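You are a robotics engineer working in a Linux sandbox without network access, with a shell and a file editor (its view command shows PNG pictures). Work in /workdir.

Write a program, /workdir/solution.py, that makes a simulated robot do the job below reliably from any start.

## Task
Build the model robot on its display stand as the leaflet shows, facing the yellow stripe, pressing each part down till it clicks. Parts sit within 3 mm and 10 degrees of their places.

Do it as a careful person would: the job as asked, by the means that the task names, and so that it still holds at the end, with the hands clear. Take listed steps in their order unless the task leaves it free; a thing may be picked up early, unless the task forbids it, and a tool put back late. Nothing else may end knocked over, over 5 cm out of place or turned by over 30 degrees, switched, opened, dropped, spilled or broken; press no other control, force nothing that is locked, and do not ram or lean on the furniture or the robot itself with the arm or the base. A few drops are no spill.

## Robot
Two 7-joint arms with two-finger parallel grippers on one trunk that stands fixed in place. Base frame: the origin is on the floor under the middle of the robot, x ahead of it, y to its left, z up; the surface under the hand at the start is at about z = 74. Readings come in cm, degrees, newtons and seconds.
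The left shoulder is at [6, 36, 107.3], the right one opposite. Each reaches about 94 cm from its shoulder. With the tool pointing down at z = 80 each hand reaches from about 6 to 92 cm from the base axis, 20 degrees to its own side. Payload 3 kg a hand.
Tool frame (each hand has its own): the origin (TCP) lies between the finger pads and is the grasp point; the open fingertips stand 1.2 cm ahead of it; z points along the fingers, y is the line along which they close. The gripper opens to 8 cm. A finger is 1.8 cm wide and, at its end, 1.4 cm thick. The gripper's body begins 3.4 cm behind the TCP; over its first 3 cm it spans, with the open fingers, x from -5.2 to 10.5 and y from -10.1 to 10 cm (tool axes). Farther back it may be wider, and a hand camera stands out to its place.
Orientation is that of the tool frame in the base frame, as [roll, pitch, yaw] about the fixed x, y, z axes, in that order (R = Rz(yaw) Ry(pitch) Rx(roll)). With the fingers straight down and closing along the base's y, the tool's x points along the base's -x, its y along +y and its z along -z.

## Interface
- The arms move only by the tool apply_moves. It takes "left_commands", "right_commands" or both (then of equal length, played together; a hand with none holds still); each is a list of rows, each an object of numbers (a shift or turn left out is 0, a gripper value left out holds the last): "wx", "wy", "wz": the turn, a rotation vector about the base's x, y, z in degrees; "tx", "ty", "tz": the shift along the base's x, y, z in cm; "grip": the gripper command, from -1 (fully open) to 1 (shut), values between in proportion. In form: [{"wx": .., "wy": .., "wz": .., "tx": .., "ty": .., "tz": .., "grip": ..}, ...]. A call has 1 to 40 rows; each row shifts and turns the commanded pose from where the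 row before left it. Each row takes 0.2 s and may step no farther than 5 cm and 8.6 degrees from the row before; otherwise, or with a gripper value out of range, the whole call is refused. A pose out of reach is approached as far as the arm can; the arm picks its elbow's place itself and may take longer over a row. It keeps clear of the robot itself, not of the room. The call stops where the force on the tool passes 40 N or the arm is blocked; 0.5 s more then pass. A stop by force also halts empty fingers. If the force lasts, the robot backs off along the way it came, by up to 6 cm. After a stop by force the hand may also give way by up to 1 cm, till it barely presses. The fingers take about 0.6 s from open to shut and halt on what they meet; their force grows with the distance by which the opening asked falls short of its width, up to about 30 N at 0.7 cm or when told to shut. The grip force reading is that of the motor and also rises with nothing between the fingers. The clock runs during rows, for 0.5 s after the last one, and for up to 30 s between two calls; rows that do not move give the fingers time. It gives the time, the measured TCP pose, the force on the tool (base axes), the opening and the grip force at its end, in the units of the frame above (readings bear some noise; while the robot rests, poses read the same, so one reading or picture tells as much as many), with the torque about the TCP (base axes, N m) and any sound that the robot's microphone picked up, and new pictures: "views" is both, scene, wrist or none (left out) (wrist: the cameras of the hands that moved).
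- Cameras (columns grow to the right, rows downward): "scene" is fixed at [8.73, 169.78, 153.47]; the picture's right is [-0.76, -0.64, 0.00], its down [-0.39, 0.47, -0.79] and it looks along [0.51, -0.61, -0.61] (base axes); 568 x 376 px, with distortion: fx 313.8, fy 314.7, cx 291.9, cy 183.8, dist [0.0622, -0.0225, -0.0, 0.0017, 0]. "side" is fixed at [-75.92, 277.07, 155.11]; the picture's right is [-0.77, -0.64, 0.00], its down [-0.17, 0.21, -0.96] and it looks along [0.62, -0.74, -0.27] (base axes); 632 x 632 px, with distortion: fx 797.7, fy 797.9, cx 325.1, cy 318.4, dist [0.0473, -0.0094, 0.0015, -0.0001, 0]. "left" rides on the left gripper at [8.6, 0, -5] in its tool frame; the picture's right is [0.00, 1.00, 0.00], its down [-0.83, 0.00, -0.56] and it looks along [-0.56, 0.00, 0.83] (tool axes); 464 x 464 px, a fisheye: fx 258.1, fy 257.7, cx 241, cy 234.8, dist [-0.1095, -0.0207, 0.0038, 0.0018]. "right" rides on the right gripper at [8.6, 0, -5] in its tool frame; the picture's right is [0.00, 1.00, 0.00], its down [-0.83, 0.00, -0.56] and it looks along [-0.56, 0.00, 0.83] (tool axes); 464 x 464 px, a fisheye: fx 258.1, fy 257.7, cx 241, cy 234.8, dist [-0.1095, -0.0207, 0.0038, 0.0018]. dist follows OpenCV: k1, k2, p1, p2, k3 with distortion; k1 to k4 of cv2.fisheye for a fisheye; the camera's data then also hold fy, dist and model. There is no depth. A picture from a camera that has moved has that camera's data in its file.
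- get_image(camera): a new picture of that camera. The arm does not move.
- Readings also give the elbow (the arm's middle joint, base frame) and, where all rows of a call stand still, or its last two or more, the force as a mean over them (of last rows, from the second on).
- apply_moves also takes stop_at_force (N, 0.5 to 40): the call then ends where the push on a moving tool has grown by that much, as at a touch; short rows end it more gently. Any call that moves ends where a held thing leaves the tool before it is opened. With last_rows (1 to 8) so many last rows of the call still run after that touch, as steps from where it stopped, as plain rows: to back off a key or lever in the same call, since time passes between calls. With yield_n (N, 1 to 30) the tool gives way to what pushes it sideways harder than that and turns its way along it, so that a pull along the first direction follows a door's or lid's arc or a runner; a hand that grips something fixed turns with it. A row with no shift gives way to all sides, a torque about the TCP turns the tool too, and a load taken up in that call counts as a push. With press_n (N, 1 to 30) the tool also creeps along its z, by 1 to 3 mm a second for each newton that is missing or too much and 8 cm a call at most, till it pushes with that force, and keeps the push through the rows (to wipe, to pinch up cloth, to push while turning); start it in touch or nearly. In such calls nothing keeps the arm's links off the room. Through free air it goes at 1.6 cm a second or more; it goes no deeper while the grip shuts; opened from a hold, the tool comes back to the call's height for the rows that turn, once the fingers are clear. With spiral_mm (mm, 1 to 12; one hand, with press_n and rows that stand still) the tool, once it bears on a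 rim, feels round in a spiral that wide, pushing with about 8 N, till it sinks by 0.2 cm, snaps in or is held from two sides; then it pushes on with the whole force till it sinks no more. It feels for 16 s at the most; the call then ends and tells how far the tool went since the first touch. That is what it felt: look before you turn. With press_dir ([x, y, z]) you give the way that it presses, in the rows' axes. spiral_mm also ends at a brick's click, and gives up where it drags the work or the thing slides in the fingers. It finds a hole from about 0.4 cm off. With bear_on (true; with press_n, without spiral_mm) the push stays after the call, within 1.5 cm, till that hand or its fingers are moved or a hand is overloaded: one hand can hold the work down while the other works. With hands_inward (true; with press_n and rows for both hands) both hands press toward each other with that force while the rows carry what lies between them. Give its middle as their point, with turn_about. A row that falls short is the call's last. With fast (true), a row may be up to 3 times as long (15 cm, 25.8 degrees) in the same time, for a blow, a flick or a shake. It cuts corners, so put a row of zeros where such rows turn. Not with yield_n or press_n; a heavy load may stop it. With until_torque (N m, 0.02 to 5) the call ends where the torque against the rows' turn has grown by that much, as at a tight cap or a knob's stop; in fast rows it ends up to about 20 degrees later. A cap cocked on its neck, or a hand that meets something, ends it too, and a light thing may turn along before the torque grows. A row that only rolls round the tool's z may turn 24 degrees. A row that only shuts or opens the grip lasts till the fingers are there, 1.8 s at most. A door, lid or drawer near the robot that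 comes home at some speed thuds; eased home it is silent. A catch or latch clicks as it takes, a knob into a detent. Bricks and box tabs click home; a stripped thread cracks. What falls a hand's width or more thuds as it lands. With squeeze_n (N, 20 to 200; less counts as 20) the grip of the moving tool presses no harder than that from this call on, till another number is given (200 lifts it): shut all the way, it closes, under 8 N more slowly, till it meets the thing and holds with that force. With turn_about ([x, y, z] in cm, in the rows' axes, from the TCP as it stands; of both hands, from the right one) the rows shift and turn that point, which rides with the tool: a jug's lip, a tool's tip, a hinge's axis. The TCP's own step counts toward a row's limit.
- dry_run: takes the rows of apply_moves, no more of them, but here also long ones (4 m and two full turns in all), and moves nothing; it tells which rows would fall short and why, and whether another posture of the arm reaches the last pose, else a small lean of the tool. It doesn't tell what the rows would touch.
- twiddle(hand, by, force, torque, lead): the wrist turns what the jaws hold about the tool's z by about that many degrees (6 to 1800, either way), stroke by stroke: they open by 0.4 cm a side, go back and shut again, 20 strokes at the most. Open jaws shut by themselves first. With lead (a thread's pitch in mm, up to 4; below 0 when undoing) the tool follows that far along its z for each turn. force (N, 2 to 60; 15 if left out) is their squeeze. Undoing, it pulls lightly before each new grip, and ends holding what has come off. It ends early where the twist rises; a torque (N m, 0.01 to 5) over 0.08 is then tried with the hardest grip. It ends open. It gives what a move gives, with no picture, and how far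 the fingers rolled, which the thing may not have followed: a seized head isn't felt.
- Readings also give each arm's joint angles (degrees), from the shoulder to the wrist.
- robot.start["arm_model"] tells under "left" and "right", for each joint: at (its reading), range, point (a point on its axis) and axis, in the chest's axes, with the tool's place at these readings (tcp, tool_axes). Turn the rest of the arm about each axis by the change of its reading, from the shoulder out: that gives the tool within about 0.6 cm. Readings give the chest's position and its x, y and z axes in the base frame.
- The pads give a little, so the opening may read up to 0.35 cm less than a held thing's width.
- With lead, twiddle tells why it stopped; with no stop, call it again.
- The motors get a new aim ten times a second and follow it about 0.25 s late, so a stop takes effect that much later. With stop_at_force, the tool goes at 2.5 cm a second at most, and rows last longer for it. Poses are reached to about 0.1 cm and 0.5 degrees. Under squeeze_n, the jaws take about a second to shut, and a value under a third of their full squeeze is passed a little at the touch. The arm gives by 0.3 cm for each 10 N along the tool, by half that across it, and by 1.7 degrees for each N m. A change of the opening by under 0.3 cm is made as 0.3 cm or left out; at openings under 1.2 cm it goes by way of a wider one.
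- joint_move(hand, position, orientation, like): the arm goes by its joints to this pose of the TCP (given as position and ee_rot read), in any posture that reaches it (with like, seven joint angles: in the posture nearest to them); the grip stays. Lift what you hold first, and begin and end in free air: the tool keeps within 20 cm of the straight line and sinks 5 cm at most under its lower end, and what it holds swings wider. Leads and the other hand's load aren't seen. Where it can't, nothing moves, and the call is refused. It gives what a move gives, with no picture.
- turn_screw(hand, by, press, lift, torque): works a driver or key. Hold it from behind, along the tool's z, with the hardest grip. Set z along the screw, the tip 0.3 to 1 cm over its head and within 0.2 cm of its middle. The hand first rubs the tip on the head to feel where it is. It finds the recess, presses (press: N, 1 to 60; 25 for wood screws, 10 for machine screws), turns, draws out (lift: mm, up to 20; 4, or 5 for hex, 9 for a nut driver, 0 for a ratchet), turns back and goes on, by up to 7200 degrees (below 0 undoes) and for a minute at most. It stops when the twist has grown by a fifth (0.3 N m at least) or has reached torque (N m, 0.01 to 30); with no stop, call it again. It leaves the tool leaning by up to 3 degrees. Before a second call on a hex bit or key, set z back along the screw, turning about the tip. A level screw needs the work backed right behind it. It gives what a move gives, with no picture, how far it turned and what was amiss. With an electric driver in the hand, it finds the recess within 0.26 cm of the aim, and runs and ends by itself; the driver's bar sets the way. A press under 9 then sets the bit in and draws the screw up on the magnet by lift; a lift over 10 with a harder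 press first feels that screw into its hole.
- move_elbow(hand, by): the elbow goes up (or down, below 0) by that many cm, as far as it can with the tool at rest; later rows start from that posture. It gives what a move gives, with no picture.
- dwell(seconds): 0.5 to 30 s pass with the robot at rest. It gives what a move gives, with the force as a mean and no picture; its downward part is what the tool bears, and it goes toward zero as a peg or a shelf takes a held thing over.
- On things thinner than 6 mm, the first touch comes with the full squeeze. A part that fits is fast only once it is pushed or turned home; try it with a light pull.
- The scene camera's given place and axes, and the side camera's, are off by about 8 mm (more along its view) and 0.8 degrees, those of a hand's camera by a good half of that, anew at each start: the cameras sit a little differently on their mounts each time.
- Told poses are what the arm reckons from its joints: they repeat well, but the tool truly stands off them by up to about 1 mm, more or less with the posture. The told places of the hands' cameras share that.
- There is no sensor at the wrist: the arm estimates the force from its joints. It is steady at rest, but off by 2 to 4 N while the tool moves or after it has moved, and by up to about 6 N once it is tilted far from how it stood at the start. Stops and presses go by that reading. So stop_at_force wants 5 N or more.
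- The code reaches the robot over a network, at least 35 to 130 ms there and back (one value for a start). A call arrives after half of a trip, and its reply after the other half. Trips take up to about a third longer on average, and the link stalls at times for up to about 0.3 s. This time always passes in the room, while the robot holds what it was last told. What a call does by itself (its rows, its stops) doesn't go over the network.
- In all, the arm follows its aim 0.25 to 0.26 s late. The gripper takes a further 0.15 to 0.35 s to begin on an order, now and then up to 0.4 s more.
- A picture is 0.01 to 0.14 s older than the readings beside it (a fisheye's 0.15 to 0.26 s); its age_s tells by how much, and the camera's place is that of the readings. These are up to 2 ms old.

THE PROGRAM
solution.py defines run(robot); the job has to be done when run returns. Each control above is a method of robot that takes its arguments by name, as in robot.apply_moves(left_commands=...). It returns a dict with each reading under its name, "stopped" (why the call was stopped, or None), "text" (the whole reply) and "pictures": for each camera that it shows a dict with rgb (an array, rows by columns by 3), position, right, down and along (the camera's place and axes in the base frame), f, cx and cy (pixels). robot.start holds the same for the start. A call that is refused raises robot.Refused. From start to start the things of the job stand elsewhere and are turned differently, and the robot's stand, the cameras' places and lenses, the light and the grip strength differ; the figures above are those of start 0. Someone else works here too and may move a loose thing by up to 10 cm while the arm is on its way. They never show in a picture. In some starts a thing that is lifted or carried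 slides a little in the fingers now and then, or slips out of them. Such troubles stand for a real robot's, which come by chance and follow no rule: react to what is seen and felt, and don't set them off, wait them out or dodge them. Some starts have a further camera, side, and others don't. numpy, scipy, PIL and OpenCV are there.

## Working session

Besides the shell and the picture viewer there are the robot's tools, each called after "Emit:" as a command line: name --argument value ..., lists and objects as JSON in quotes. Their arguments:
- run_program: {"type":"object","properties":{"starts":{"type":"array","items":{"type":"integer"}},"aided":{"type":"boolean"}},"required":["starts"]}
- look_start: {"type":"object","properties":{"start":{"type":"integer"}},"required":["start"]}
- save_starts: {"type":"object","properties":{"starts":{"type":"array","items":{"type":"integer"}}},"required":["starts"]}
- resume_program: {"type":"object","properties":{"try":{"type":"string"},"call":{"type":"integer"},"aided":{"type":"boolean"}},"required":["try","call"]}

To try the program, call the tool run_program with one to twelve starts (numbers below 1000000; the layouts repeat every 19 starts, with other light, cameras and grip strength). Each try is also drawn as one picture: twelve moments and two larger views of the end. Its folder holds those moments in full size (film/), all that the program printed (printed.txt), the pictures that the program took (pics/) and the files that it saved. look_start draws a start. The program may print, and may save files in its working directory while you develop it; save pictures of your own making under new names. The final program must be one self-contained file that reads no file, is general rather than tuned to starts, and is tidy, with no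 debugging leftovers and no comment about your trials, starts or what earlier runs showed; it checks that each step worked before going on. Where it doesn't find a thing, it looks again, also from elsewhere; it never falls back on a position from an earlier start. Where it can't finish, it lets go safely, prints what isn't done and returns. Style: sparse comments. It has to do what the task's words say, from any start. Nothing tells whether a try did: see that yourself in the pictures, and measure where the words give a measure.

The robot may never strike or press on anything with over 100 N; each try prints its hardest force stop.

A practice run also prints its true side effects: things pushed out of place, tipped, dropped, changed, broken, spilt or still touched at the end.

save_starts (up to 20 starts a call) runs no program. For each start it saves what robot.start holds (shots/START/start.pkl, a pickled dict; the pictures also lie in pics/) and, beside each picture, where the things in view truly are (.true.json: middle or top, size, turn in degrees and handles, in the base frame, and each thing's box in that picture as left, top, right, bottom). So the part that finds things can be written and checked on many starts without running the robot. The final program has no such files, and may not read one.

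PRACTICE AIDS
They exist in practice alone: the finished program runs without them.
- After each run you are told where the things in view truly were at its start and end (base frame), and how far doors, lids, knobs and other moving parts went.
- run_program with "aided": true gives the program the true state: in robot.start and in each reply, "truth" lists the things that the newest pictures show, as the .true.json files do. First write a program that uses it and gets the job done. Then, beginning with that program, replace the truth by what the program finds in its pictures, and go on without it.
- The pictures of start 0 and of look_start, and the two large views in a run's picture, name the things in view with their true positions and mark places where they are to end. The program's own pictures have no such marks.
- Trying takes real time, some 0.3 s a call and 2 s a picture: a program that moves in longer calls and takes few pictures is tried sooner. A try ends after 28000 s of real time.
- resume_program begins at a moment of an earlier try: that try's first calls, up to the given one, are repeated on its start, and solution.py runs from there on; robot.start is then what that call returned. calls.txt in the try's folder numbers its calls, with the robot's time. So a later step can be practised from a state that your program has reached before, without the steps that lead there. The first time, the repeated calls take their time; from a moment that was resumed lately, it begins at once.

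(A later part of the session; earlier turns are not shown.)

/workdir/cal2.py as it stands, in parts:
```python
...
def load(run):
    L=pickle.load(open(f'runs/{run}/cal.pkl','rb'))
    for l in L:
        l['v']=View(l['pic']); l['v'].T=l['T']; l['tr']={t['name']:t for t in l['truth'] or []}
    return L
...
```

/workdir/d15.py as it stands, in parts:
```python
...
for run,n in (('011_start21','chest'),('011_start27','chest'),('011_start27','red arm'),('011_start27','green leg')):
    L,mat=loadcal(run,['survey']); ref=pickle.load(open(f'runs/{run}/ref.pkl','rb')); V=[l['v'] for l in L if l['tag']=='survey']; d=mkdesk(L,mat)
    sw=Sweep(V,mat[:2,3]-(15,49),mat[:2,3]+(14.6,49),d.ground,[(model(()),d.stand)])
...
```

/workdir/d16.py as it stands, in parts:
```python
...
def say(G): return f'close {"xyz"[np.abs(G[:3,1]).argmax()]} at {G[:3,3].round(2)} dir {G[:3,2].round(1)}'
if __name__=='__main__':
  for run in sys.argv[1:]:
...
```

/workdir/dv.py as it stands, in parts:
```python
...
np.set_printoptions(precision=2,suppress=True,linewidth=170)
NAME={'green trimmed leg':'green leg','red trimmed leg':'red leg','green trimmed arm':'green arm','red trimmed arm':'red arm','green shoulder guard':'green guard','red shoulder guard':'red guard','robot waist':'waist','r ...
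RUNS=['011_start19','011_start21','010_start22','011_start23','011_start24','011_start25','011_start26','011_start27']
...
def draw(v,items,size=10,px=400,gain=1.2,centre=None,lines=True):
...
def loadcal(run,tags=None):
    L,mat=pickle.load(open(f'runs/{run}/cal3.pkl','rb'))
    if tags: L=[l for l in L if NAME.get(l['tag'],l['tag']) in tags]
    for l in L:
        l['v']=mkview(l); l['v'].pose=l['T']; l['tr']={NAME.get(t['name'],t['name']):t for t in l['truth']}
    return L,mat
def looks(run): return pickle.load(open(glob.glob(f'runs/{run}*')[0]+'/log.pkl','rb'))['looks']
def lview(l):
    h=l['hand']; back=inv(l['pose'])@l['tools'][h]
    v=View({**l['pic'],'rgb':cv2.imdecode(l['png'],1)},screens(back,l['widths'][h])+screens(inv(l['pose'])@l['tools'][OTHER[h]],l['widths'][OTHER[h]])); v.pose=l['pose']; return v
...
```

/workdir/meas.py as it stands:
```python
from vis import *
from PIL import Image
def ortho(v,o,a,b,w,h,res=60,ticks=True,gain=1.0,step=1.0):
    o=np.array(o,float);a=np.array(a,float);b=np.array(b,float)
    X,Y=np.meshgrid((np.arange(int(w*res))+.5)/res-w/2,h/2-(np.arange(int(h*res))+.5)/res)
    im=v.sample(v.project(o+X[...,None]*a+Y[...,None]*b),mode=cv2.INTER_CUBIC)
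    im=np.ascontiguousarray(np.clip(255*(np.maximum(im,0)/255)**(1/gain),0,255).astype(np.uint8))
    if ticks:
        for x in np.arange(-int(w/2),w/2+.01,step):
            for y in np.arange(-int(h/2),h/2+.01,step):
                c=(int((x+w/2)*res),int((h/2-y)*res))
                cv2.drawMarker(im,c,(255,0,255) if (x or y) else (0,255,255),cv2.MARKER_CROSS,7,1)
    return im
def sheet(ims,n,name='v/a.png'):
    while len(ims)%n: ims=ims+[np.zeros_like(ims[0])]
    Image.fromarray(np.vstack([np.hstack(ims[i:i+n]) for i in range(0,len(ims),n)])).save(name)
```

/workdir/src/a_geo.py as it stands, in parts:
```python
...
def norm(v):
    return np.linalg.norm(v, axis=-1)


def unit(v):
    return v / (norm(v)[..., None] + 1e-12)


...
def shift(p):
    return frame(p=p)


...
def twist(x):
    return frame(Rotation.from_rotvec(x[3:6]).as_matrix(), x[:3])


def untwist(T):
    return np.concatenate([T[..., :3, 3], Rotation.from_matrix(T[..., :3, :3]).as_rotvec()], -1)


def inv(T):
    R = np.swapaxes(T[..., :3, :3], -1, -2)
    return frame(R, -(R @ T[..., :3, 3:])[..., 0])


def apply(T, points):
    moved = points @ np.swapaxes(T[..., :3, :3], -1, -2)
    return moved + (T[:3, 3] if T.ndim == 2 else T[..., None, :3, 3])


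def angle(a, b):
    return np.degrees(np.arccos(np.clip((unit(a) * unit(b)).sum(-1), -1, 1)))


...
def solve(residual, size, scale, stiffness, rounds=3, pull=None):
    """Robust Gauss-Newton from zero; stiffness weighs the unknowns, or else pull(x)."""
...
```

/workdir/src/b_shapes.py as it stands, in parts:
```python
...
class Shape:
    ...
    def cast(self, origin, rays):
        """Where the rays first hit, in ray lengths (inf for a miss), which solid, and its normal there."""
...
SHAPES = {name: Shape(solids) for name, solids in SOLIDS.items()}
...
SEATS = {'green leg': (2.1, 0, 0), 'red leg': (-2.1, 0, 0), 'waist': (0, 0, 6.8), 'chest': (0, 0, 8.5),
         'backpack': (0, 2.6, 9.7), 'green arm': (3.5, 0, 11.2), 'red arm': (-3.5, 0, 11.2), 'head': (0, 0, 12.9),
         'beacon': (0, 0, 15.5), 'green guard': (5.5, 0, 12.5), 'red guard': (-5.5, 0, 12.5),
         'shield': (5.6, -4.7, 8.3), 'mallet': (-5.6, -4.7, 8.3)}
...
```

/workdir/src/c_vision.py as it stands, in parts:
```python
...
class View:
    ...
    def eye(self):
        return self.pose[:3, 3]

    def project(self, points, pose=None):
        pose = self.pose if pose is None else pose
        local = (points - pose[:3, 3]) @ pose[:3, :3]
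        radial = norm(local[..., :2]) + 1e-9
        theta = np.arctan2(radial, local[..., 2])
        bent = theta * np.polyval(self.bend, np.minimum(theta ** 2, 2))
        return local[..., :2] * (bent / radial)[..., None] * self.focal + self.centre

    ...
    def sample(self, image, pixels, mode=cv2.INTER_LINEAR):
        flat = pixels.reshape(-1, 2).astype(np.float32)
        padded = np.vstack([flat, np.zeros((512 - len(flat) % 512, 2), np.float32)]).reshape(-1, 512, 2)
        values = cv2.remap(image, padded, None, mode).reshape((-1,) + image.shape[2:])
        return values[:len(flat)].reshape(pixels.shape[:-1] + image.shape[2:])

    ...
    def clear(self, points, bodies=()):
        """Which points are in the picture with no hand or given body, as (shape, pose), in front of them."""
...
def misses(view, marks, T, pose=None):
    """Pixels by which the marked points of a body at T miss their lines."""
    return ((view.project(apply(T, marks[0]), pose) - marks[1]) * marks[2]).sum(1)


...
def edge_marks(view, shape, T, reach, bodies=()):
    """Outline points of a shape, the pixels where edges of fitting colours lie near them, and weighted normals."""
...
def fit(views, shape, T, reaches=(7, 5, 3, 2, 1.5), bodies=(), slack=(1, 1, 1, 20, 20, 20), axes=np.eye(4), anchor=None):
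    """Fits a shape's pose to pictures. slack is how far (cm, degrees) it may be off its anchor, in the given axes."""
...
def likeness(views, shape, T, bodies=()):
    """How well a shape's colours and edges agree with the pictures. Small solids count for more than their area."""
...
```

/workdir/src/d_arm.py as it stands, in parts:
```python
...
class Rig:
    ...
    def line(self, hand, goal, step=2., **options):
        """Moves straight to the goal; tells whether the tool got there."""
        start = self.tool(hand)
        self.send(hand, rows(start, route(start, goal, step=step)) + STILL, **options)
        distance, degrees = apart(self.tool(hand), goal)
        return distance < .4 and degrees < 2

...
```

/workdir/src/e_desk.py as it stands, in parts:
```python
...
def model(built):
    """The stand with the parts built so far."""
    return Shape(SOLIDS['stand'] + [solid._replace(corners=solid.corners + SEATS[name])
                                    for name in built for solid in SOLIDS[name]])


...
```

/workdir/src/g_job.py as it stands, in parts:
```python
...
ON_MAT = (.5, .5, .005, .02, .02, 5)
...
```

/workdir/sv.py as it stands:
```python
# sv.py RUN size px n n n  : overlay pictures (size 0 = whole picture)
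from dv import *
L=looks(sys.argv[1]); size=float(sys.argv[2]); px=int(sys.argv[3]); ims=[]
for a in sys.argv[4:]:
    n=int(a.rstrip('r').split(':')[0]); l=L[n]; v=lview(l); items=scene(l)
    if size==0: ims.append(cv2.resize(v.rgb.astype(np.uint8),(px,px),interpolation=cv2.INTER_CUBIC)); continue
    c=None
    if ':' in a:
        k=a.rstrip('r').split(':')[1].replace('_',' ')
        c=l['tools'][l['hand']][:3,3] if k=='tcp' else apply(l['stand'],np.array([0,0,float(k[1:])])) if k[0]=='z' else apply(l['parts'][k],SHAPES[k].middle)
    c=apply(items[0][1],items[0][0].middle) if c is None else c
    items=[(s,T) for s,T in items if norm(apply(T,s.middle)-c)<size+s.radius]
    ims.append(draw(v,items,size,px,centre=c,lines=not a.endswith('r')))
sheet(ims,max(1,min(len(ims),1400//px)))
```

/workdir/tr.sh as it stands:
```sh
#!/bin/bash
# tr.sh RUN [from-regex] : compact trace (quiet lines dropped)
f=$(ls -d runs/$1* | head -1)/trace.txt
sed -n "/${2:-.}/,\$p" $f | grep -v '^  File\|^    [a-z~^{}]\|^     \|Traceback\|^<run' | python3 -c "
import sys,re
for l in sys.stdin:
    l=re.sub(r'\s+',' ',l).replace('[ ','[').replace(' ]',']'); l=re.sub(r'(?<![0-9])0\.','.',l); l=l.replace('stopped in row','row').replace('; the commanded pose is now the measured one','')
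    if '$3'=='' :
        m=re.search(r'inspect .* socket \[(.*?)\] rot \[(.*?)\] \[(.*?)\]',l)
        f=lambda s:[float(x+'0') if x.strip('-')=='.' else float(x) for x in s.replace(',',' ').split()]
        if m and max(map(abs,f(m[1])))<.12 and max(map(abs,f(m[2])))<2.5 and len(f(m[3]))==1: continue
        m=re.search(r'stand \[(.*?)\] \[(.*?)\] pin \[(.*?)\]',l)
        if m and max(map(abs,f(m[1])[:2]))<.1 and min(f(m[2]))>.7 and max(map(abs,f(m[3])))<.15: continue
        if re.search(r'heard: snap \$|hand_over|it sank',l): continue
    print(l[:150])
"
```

View /workdir/v/a.png

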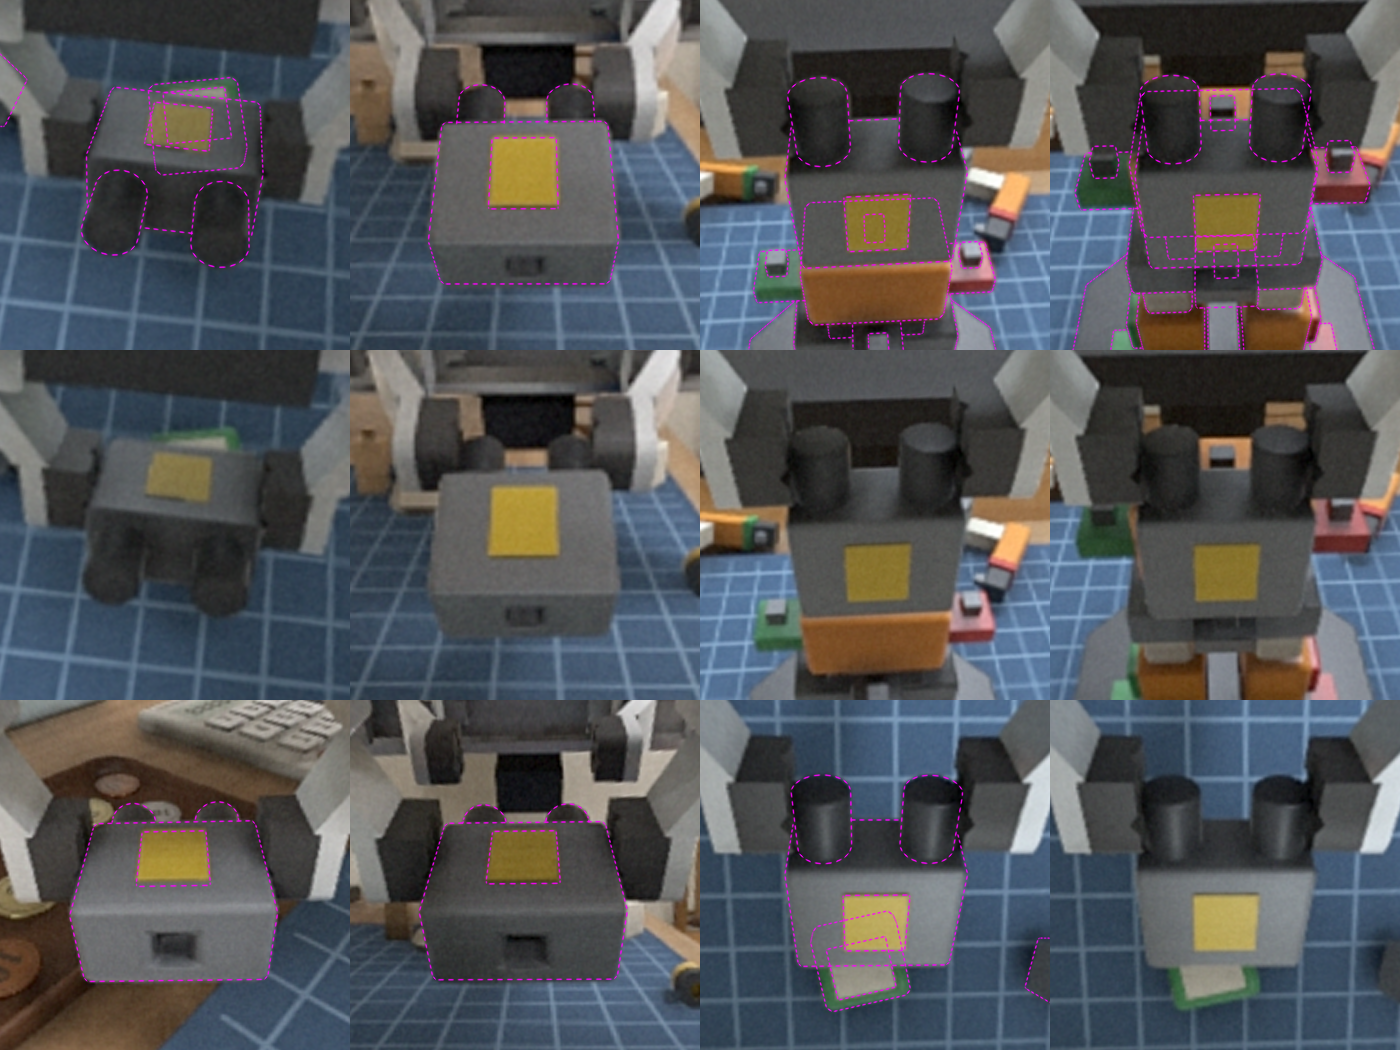

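```bash
cd /workdir; export OMP_NUM_THREADS=1; cat > d21.py <<'E'
from dv import *
def ortho(v,T,c,size=3,px=280):
    a,b=np.meshgrid((np.arange(px)+.5)/px-.5,.5-(np.arange(px)+.5)/px)
    im=v.sample(v.rgb,v.project(apply(T,(np.array(c)+size*(a[...,None]*X+b[...,None]*Y)).reshape(-1,3))).reshape(px,px,2),cv2.INTER_CUBIC)
    g=im.mean(2); lo,hi=np.percentile(g[px//4:-px//4,px//4:-px//4],(1,99)); im=np.ascontiguousarray(np.clip((im-lo*.7)/(hi*1.2-lo*.7)*255,0,255).astype(np.uint8))
    for k in np.arange(-1.4,1.41,.2):
        p=int((k/size+.5)*px); n=14 if abs(k)<.01 else 6
        for q in(((p,0),(p,n)),((0,p),(n,p)),((p,px-n),(p,px)),((px-n,p),(px,p))): cv2.line(im,*q,(255,0,255))
    r=.35/size*px; cv2.rectangle(im,(int(px/2-r),)*2,(int(px/2+r),)*2,(255,0,255))
    return im
if __name__=='__main__':
    best={}
    for run in ('015_start26','015_start22','015_start20','015_start19'):
        for k,l in enumerate(looks(run)):
            if l.get('held'):
                n,T=l['held']; e=apply(inv(T),l['pose'][:3,3]); a=angle(e,-Z)
                if a<65: best.setdefault(n.split()[-1],[]).append((a,run,k,l))
    ims=[]
    for n,c in best.items():
        for a,run,k,l in sorted(c,key=lambda c:c[0])[:3 if n in('backpack','shield','head') else 2]:
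            im=ortho(lview(l),l['held'][1],(0,0,0)); cv2.putText(im,f'{n} {run[-2:]} {k} {a:.0f}',(15,30),0,.5,(255,255,0)); ims.append(im)
    sheet(ims,5)
E
python3 d21.py
```

```text
(no output)
```

View /workdir/v/a.png

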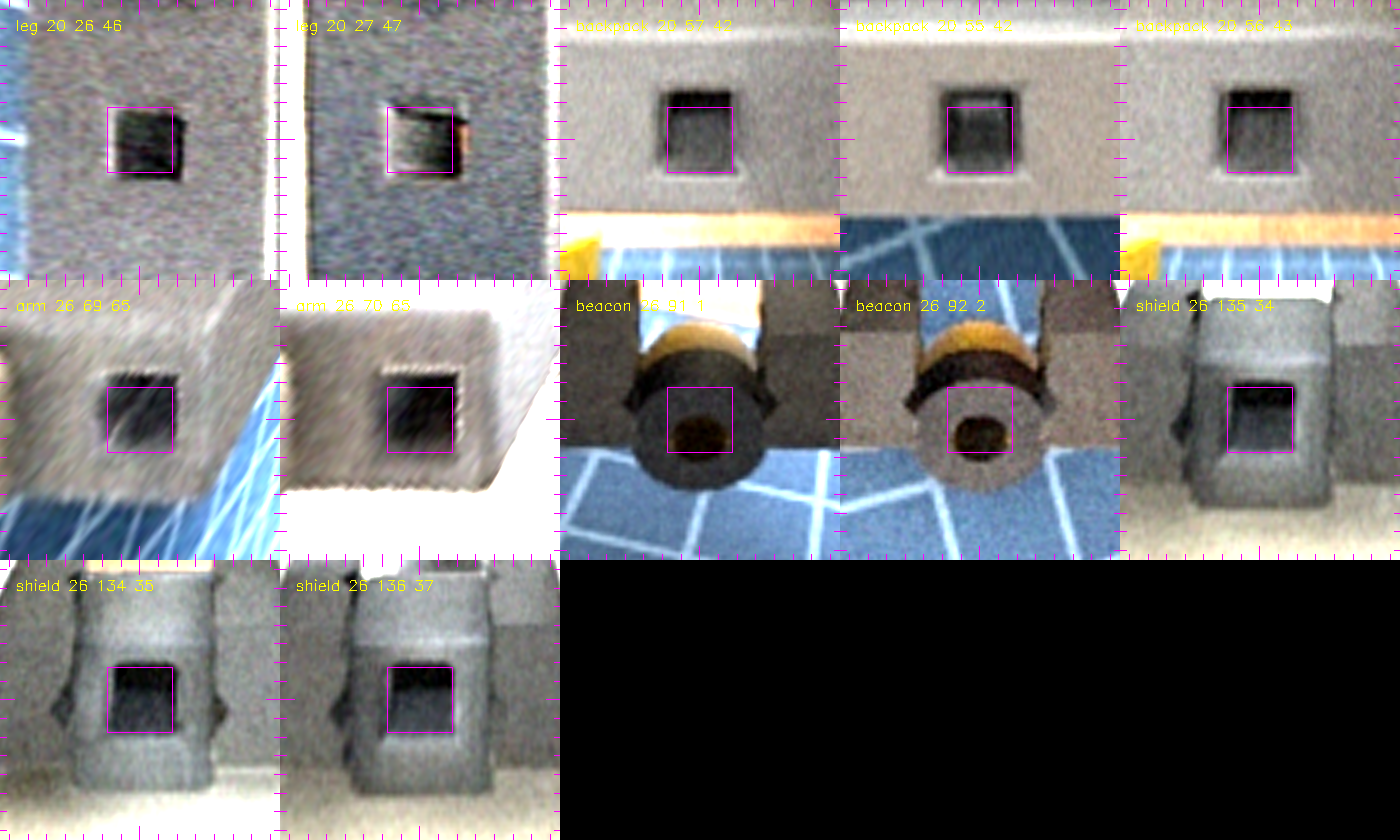

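```bash
cd /workdir; export OMP_NUM_THREADS=1; cat > d22.py <<'E'
from d21 import *
ims=[]
for n,c,cnt in (('chest',(0,2.6,1.88),10),('chest',(0,0,5.08),5),('chest',(3.5,0,3.38),5)):
    got=[]
    for run in RUNS:
        L,mat=loadcal(run,[n]); ref=pickle.load(open(f'runs/{run}/ref.pkl','rb'))
        if n not in ref or not L: continue
        T=fit([l['v'] for l in L],SHAPES[n],ref[n],(3,2))
        for l in L:
            e=apply(inv(T),l['v'].eye); d=SHAPES[n].cast(e,(np.array(c)-e)[None])[0][0]
            if d>.99: 
                im=ortho(l['v'],T,c); a=angle(e-c,Z); cv2.putText(im,f'{run[-2:]} {a:.0f} {e[1]:.0f}',(15,30),0,.5,(255,255,0)); got.append((a,im))
    ims+=[im for a,im in sorted(got,key=lambda g:g[0])[:cnt]]
sheet(ims,5)
E
python3 d22.py
```

```text
(no output)
```

View /workdir/v/a.png

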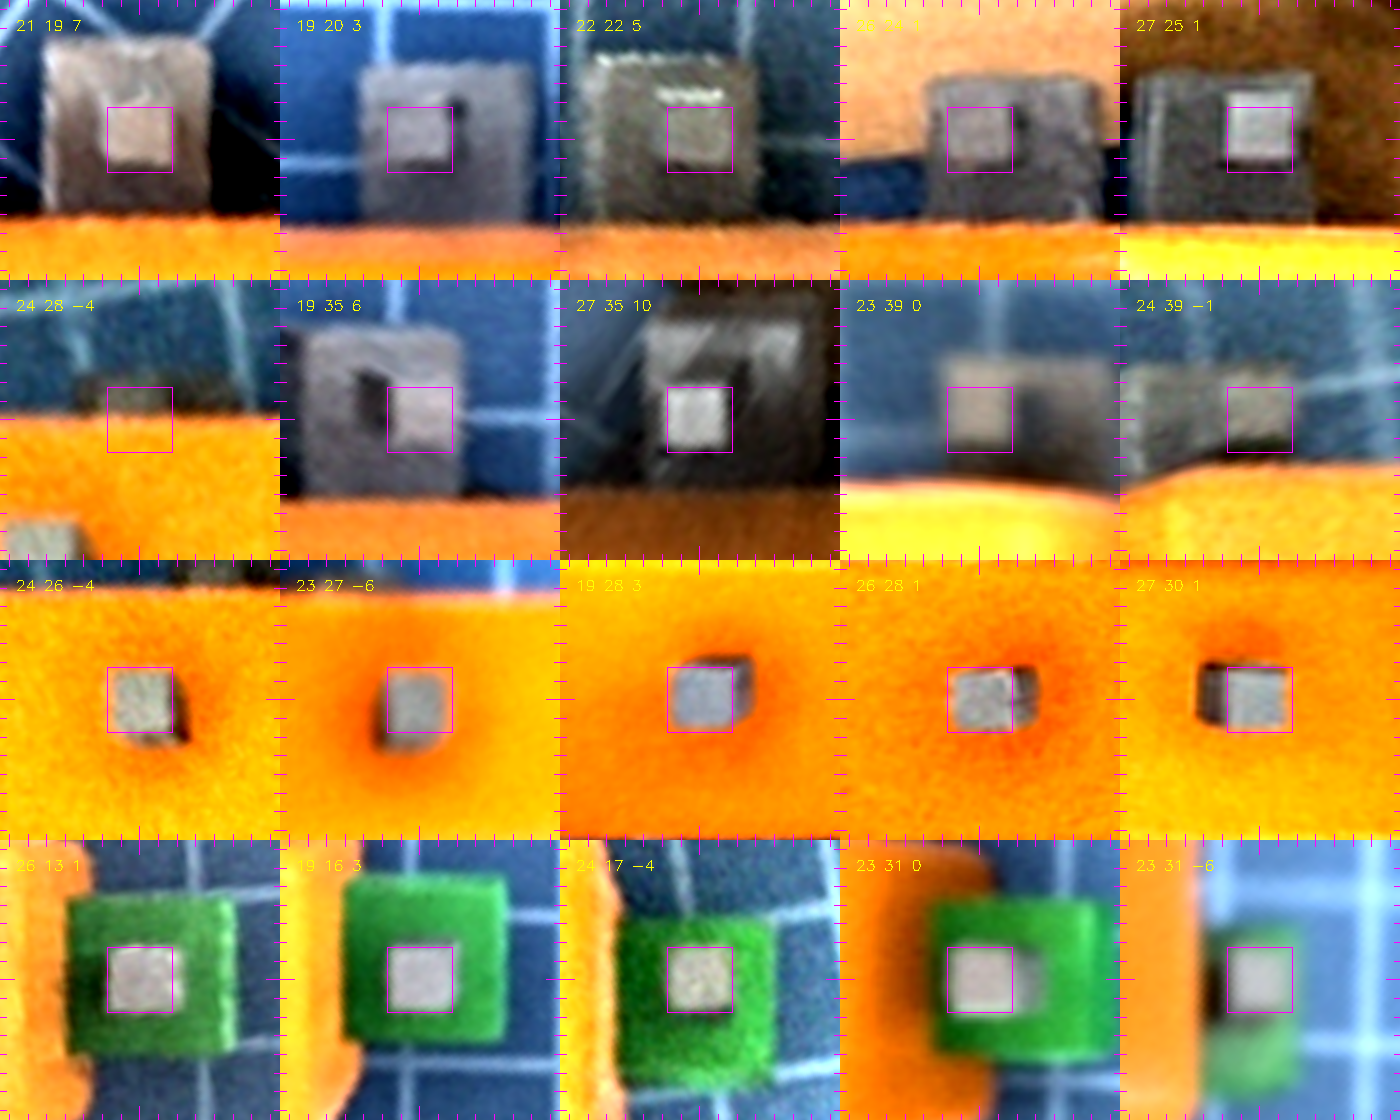

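```bash
cd /workdir; export OMP_NUM_THREADS=1; cat > d23.py <<'E'
from dv import *
ims=[]; got=[]
for run in ('015_start26','015_start22','015_start20','016_start26'):
    for k,l in enumerate(looks(run)):
        if l['built'] and 'chest' in l['built']:
            v=lview(l); c=apply(l['stand'],np.array([0,2.7,10.]))
            e=apply(inv(l['stand']),v.eye)-(0,2.7,10)
            if v.clear(c[None])[0] and e[1]>-3 and norm(e)<24: got.append((norm(e)+20*abs(unit(e)[2]),run,k,l,e))
got.sort(key=lambda g:g[0])
for _,run,k,l,e in got[:6]:
    print(run,k,e,len(l['built'])); v=lview(l); c=apply(l['stand'],np.array([0,2.7,10.5]))
    T=fit([v],model(l['built']),l['stand'],(3,2,1.5),slack=ON_MAT)
    ims+=[draw(v,[(model(l['built']),T)],8,350,centre=c,lines=x,gain=1.5) for x in(1,0)]
sheet(ims,4)
E
python3 d23.py
```

```text
015_start22 65 [14.44 -2.8   4.66] 5
015_start22 67 [-18.25   9.63   5.75] 6
015_start26 59 [ 0.31  7.83 11.09] 4
015_start22 114 [-14.35  -2.89  10.83] 10
015_start22 64 [14.55 -2.79 10.81] 5
015_start22 87 [ 0.15  6.25 11.39] 7
```

View /workdir/v/a.png

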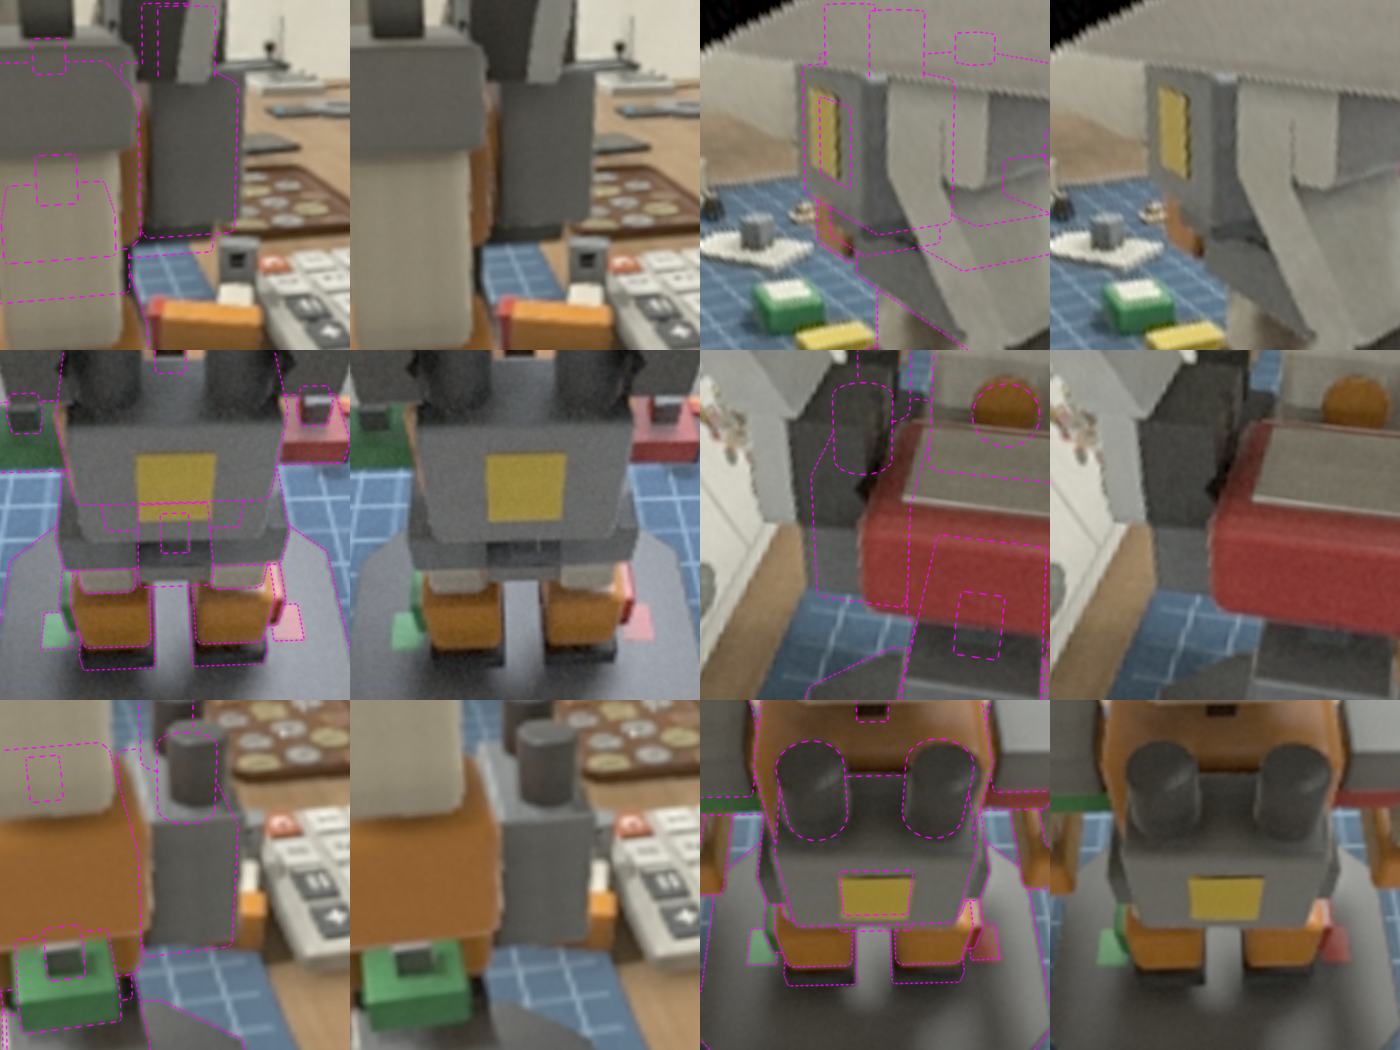

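```bash
cd /workdir; export OMP_NUM_THREADS=1; cat > d24.py <<'E'
from dv import *
n=sys.argv[1]
for run in sys.argv[2:]:
    V=[]
    for k,l in enumerate(looks(run)):
        if l['built'] and n in l['built']:
            c=apply(l['stand'],np.array(SEATS[n])+SHAPES[n].middle)
            if norm(l['pose'][:3,3]-c)<30:
                v=lview(l); held=[(SHAPES[L[0]],l['tools'][h]@L[1]) for h,L in l['load'].items() if L]
                if v.clear(c[None],held)[0] and likeness([v],model(l['built']),l['stand'],held).quality>.5:
                    rest=tuple(b for b in l['built'] if b!=n); S=fit([v],model(rest),l['stand'],(3,2,1.5),held+[(SHAPES[n],l['stand']@shift(SEATS[n]))],ON_MAT)
                    v.pose=inv(S)@v.pose; V.append((v,[(model(rest),np.eye(4))]+[(s,inv(S)@T) for s,T in held]))
                    if len(V)>=14: break
    T=shift(SEATS[n])
    for reach in (7,5,3,2,1.5):
        M=[edge_marks(v,SHAPES[n],T,reach,b) for v,b in V]
        T=T@twist(solve(lambda x:np.concatenate([misses(v,m,T@twist(x)) for (v,b),m in zip(V,M)]),6,reach/5,np.ones(6)))
    print(run,len(V),T[:3,3],np.degrees(untwist(T)[3:]),'middle',apply(T,SHAPES[n].middle))
E
python3 d24.py backpack 015_start26 015_start22;  python3 d24.py head 015_start26 015_start22; python3 d24.py 'green arm' 015_start26 015_start22; python3 d24.py chest 015_start26 015_start22; python3 dimfit.py chest backpack
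```

```text
015_start26 14 [0.   2.79 9.86] [0.21 0.38 0.74] middle [ 0.02  2.88 12.14]
015_start22 14 [0.04 2.77 9.91] [-1.14 -1.49 -1.36] middle [-0.02  2.92 12.19]
015_start26 10 [-0.01 -0.06 13.05] [-1.85  0.39  0.28] middle [ 0.   -0.06 14.61]
015_start22 8 [ 0.04 -0.02 13.08] [-0.18  0.72  0.51] middle [ 0.06 -0.06 14.64]
015_start26 14 [ 3.41 -0.06 11.25] [ 0.44 -0.09 -0.25] middle [ 4.66 -2.27  9.94]
015_start22 14 [ 3.45 -0.02 11.23] [ 0.07 -0.44  0.14] middle [ 4.73 -2.23  9.95]
015_start26 14 [0.03 0.02 8.58] [ 0.46 -0.36 -0.1 ] middle [ 0.01  0.71 11.12]
015_start22 14 [-0.    0.02  8.58] [ 0.49  0.08 -0.12] middle [ 0.    0.71 11.12]
chest
  bias 0.0 median px 0.18 size [8.59 5.39 5.08]
   DARK   -1.80        1.80       -1.40>-1.41  1.40> 1.47  0.00        1.20      
   ORANGE -2.47>-2.47  2.47> 2.46 -1.87>-1.87  1.57> 1.57  1.20> 1.22  4.37> 4.35
   GREY   -0.33>-0.33  0.33> 0.32 -0.33>-0.34  0.33> 0.33  4.40> 4.38  5.08> 5.04
   GREEN   2.47> 2.47  4.30> 4.30 -0.89>-0.88  0.89> 0.90  1.90> 1.91  2.68> 2.67
   GREY    3.17> 3.18  3.83> 3.82 -0.33>-0.33  0.33> 0.33  2.70        3.38> 3.37
   RED    -4.30>-4.29 -2.47>-2.49 -0.89>-0.88  0.89> 0.89  1.90> 1.86  2.68> 2.68
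   GREY   -3.83>-3.83 -3.17>-3.19 -0.33>-0.33  0.33> 0.32  2.70> 2.68  3.38> 3.36
   GREY   -0.88>-0.89  0.88> 0.87  1.40        3.40> 3.40  0.40        1.20> 1.27
   GREY   -0.33        0.33        2.27        2.93        1.20        1.88      
   TEAL   -1.20>-1.18  1.20> 1.20 -1.98>-1.99 -1.87>-1.87  2.31> 2.30  3.73> 3.73
   low corner above mat [-0.01 -0.01 -0.01 -0.01 -0.01 -0.01 -0.03]
backpack
  bias 0.0 median px 0.24 size [3.74 2.13 4.56]
   GREY   -1.87>-1.87  1.87> 1.87 -0.90>-1.01  1.02> 1.00  0.00>-0.01  3.16> 3.14
   YELLOW -0.70>-0.70  0.70> 0.69  1.02> 1.10  1.10> 1.12  0.78> 0.78  2.56> 2.56
   DARK    0.52> 0.50  1.68> 1.70 -0.46        0.70> 0.70  3.16> 3.19  4.56> 4.55
   DARK   -1.68>-1.68 -0.52>-0.50 -0.46>-0.43  0.70> 0.69  3.16> 3.19  4.56> 4.54
   low corner above mat [-0.08 -0.06 -0.06 -0.06 -0.04 -0.06 -0.11 -0.06]
```

```bash
cd /workdir; export OMP_NUM_THREADS=1; ./tr.sh 015_start19 CHEST v | head -12; python3 sv.py 015_start19 16 450 40:chest 41 41r; python3 -c "
from dv import *
L=looks('015_start19')
for k in range(38,len(L)): print(k,L[k]['call'],L[k]['widths'],[(t['centre'],t['yaw'],t['tilt']) for t in L[k]['truth'] if 'chest' in t['name']],L[k]['tools'][L[k]['hand']][:3,3])"
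```

```text
[158] CHEST t 303 cpu 49 
[165] search [38, 39] chest missing [] best .92 off {'chest': .1} 1s 
[172] seized left close y [.12 -.2 3.33] [-.3 -. -1.] w 3.55 3.5 like [.96] 
[174] TROUBLE the chest does not sit in the left hand as expected [-.03, -.05, -.06, -.02, -.13, -.23, .01] 
[175] plan left lay 9.9 tilt 15 0s 
[175] lay 
[178] TROUBLE the chest does not sit in the left hand as expected [.05, .04, -.0, .04, -.02, -.24, .08] 
[179] plan left lay 9.9 tilt 15 1s 
[179] lay 
[182] TROUBLE the chest does not sit in the left hand as expected [.04, .03, -.04, .03, -.12, -.22, .05] 
[182] run 
 
38 162 {'left': 8.02, 'right': 4.56} [([66.9, 31.1, 77.3], 91.0, 0)] [67.39 33.09 87.78]
39 165 {'left': 8.02, 'right': 4.56} [([66.9, 31.1, 77.3], 91.0, 0)] [68.06 33.1  85.29]
40 169 {'left': 4.79, 'right': 4.56} [([66.9, 31.1, 77.3], 91.0, 0)] [67.82 32.26 82.36]
41 174 {'left': 3.5, 'right': 4.56} [([66.9, 31.1, 80.3], 91.0, 0)] [67.84 31.21 81.14]
42 178 {'left': 3.5, 'right': 4.56} [([56.5, 18.7, 80.3], 0.0, 1)] [56.64 17.78 81.15]
43 182 {'left': 3.5, 'right': 4.56} [([56.5, 18.6, 80.4], 0.0, 0)] [56.6  17.72 81.22]
```

View /workdir/v/a.png

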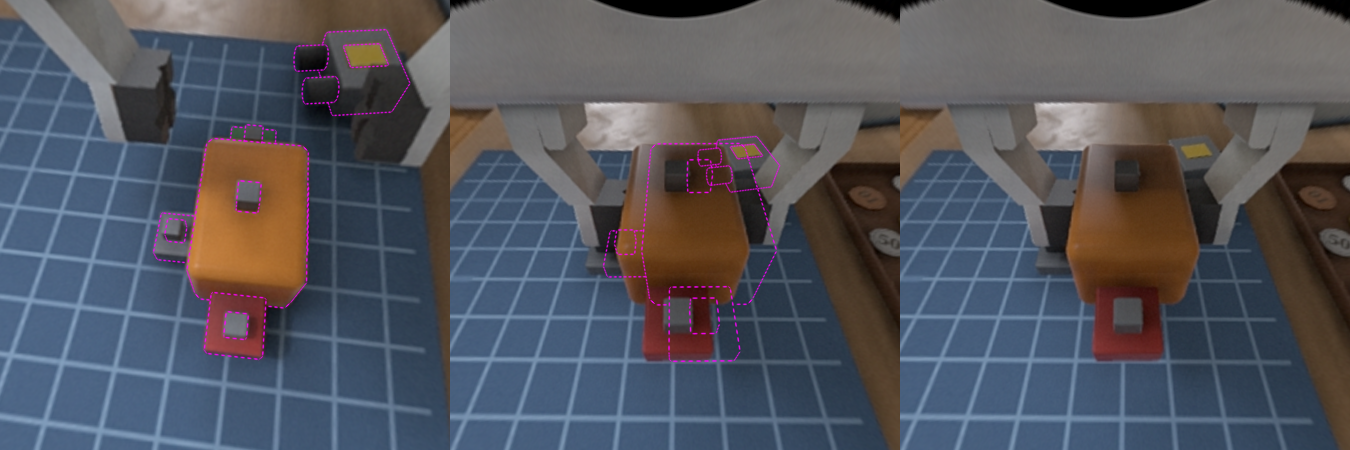

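```bash
cd /workdir; ./tr.sh 015_start22 SHIELD v | head -40; ./tr.sh 015_start26 BEACON v | sed '/GREEN GUARD/,$d'
```

```text
[501] SHIELD t 958 cpu 110 
[510] search [115, 116] shield missing [] best 1.03 off {'shield': .1} 2s 
[517] seized right close x [. .85 -.29] [. -1. -.3] w 1.54 1.52 like [1.2] 
[519] inspect right [118] socket [-.03 -.01 -.05] rot [-.2 7.5 -.3] [.98, .97, .97, .64, .7, .72, .36] 
[519] plan right pass 8.2 tilt 45 0s 
[519] hand_over 
[519] no way right [70.5 18.04 81.8] 1s 
[519] no way right [68.38 14.37 86.04] 1s 
[521] no way right [70.5 18.04 81.8] 1s 
[523] no way right [70.5 18.04 81.8] 1s 
[525] no way right [68.38 14.37 86.04] 1s 
[526] plan right pass 8.2 tilt 45 0s 
[526] hand_over 
[526] no way right [70.5 18.04 81.8] 1s 
[526] no way right [68.38 14.37 86.04] 1s 
[528] no way right [70.5 18.04 81.8] 1s 
[530] no way right [70.5 18.04 81.8] 1s 
[532] no way right [68.38 14.37 86.04] 1s 
[533] plan right pass 8.2 tilt 45 0s 
[533] hand_over 
[533] no way right [70.5 18.04 81.8] 1s 
[533] no way right [68.38 14.37 86.04] 1s 
[535] no way right [70.5 18.04 81.8] 1s 
[537] no way right [70.5 18.04 81.8] 1s 
[539] no way right [68.38 14.37 86.04] 1s 
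 
[362] BEACON t 715 cpu 81 
[369] search [83, 84] beacon missing [] best .99 off {'beacon': .1} 1s 
[376] seized right close x [.26 .97 .75] [-.3 -1. .] w 1.6 1.41 like [.85] 
[378] inspect right [86] socket [. .03 -.03] rot [. -1.4 -.] [.9] 
[378] plan right lay 36.6 tilt 4 1s 
[378] lay 
[381] inspect right [87] socket [-. .04 -.01] rot [. -.5 -.] [.86] 
[391] search [88, 89] beacon missing [] best .95 off {'beacon': .1} 1s 
[402] seized left close x [. 1. .75] [. -1. .] w 1.6 1.41 like [.95] 
[404] inspect left [91] socket [.36 .01 -.55] rot [. 35.7 .2] [.63, .64, .61, .57, -.35, .74, .32] 
[404] plan left lay 47.1 tilt 54 4s 
[404] lay 
[407] inspect left [92] socket [.02 -. .02] rot [-. -.8 .] [.65, .5, .63, .53, .4, .56, .53] 
[408] STOP row 10 (left hand): the force on the tool changed by as much as was asked; the commanded pose now l 
[417] search [93, 94] beacon missing [] best .95 off {'beacon': .1} 1s 
[428] seized right close x [.28 1.04 .81] [-.3 -.9 -.3] w 1.6 1.41 like [.91] 
[430] inspect right [96] socket [-.02 .11 -.02] rot [-. .2 -.] [.74] 
[430] plan right lay 37.6 tilt 18 1s 
[430] lay 
[433] inspect right [97] socket [.01 -.05 .01] rot [. -.8 .] [.93] 
[445] search [98, 99] beacon missing [] best .94 off {'beacon': .1} 1s 
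[454] seized right close x [.28 1.04 .81] [-.3 -.9 -.3] w 1.6 1.41 like [.84] 
[456] inspect right [101] socket [.01 .01 .] rot [. .4 -.] [.52, .53, .49, .52, -.18, .33, .4] 
[456] plan right lay 36.8 tilt 17 1s 
[456] lay 
[459] inspect right [102] socket [. -. -.01] rot [-. .6 -.] [.62, .63, .56, .61, -.24, .63, .5] 
[471] search [103, 104] beacon missing [] best 1.01 off {'beacon': .1} 1s 
[480] seized right close x [.2 .73 2.01] [-.3 -.9 -.3] w 1.56 1.37 like [.91] 
[482] inspect right [106] socket [-.01 -. -.02] rot [-. -.8 -.] [.51, .47, .24, .17, -.4, -.3, .19] 
[482] plan right lay 13.9 tilt 58 0s 
[482] lay 
[485] inspect right [107] socket [-.01 .06 -.03] rot [-. -1.2 -.] [.93] 
[495] search [108, 109] beacon missing [] best .96 off {'beacon': .1} 1s 
[504] seized left close x [-. . 1.75] [-. -. -1.] w 1.56 1.44 like [1.02] 
[506] inspect left [111] socket [.02 .07 .01] rot [-.1 .6 .] [1.07] 
[506] plan left seat .7 tilt 1 0s 
[506] no way left [57.33 .34 97.96] 1s 
[506] no way left [57.42 .33 103.96] 1s 
[508] no way left [57.33 .34 97.96] 1s 
[513] inspect left [112] socket [-.01 -.04 -.02] rot [-.1 .8 .] [.73] 
[513] stand [-.03 .06 -.53] [.69] pin [-.06 -.01 -.03] 
[515] inspect left [113] socket [. -.01 .] rot [-.1 .1 .] [.89] 
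[515] stand [.01 -. .06] [.68] pin [-.04 -.01 -.02] 
[517] press 8 at [.04 -.01 .19] F0 2.5 F [-2.0, 3.2, 6.4] 
[518] heard: snap 
[518] press 18 at [.08 .04 .04] F0 6.4 F [-2.2, 4.4, 19.4] 
```

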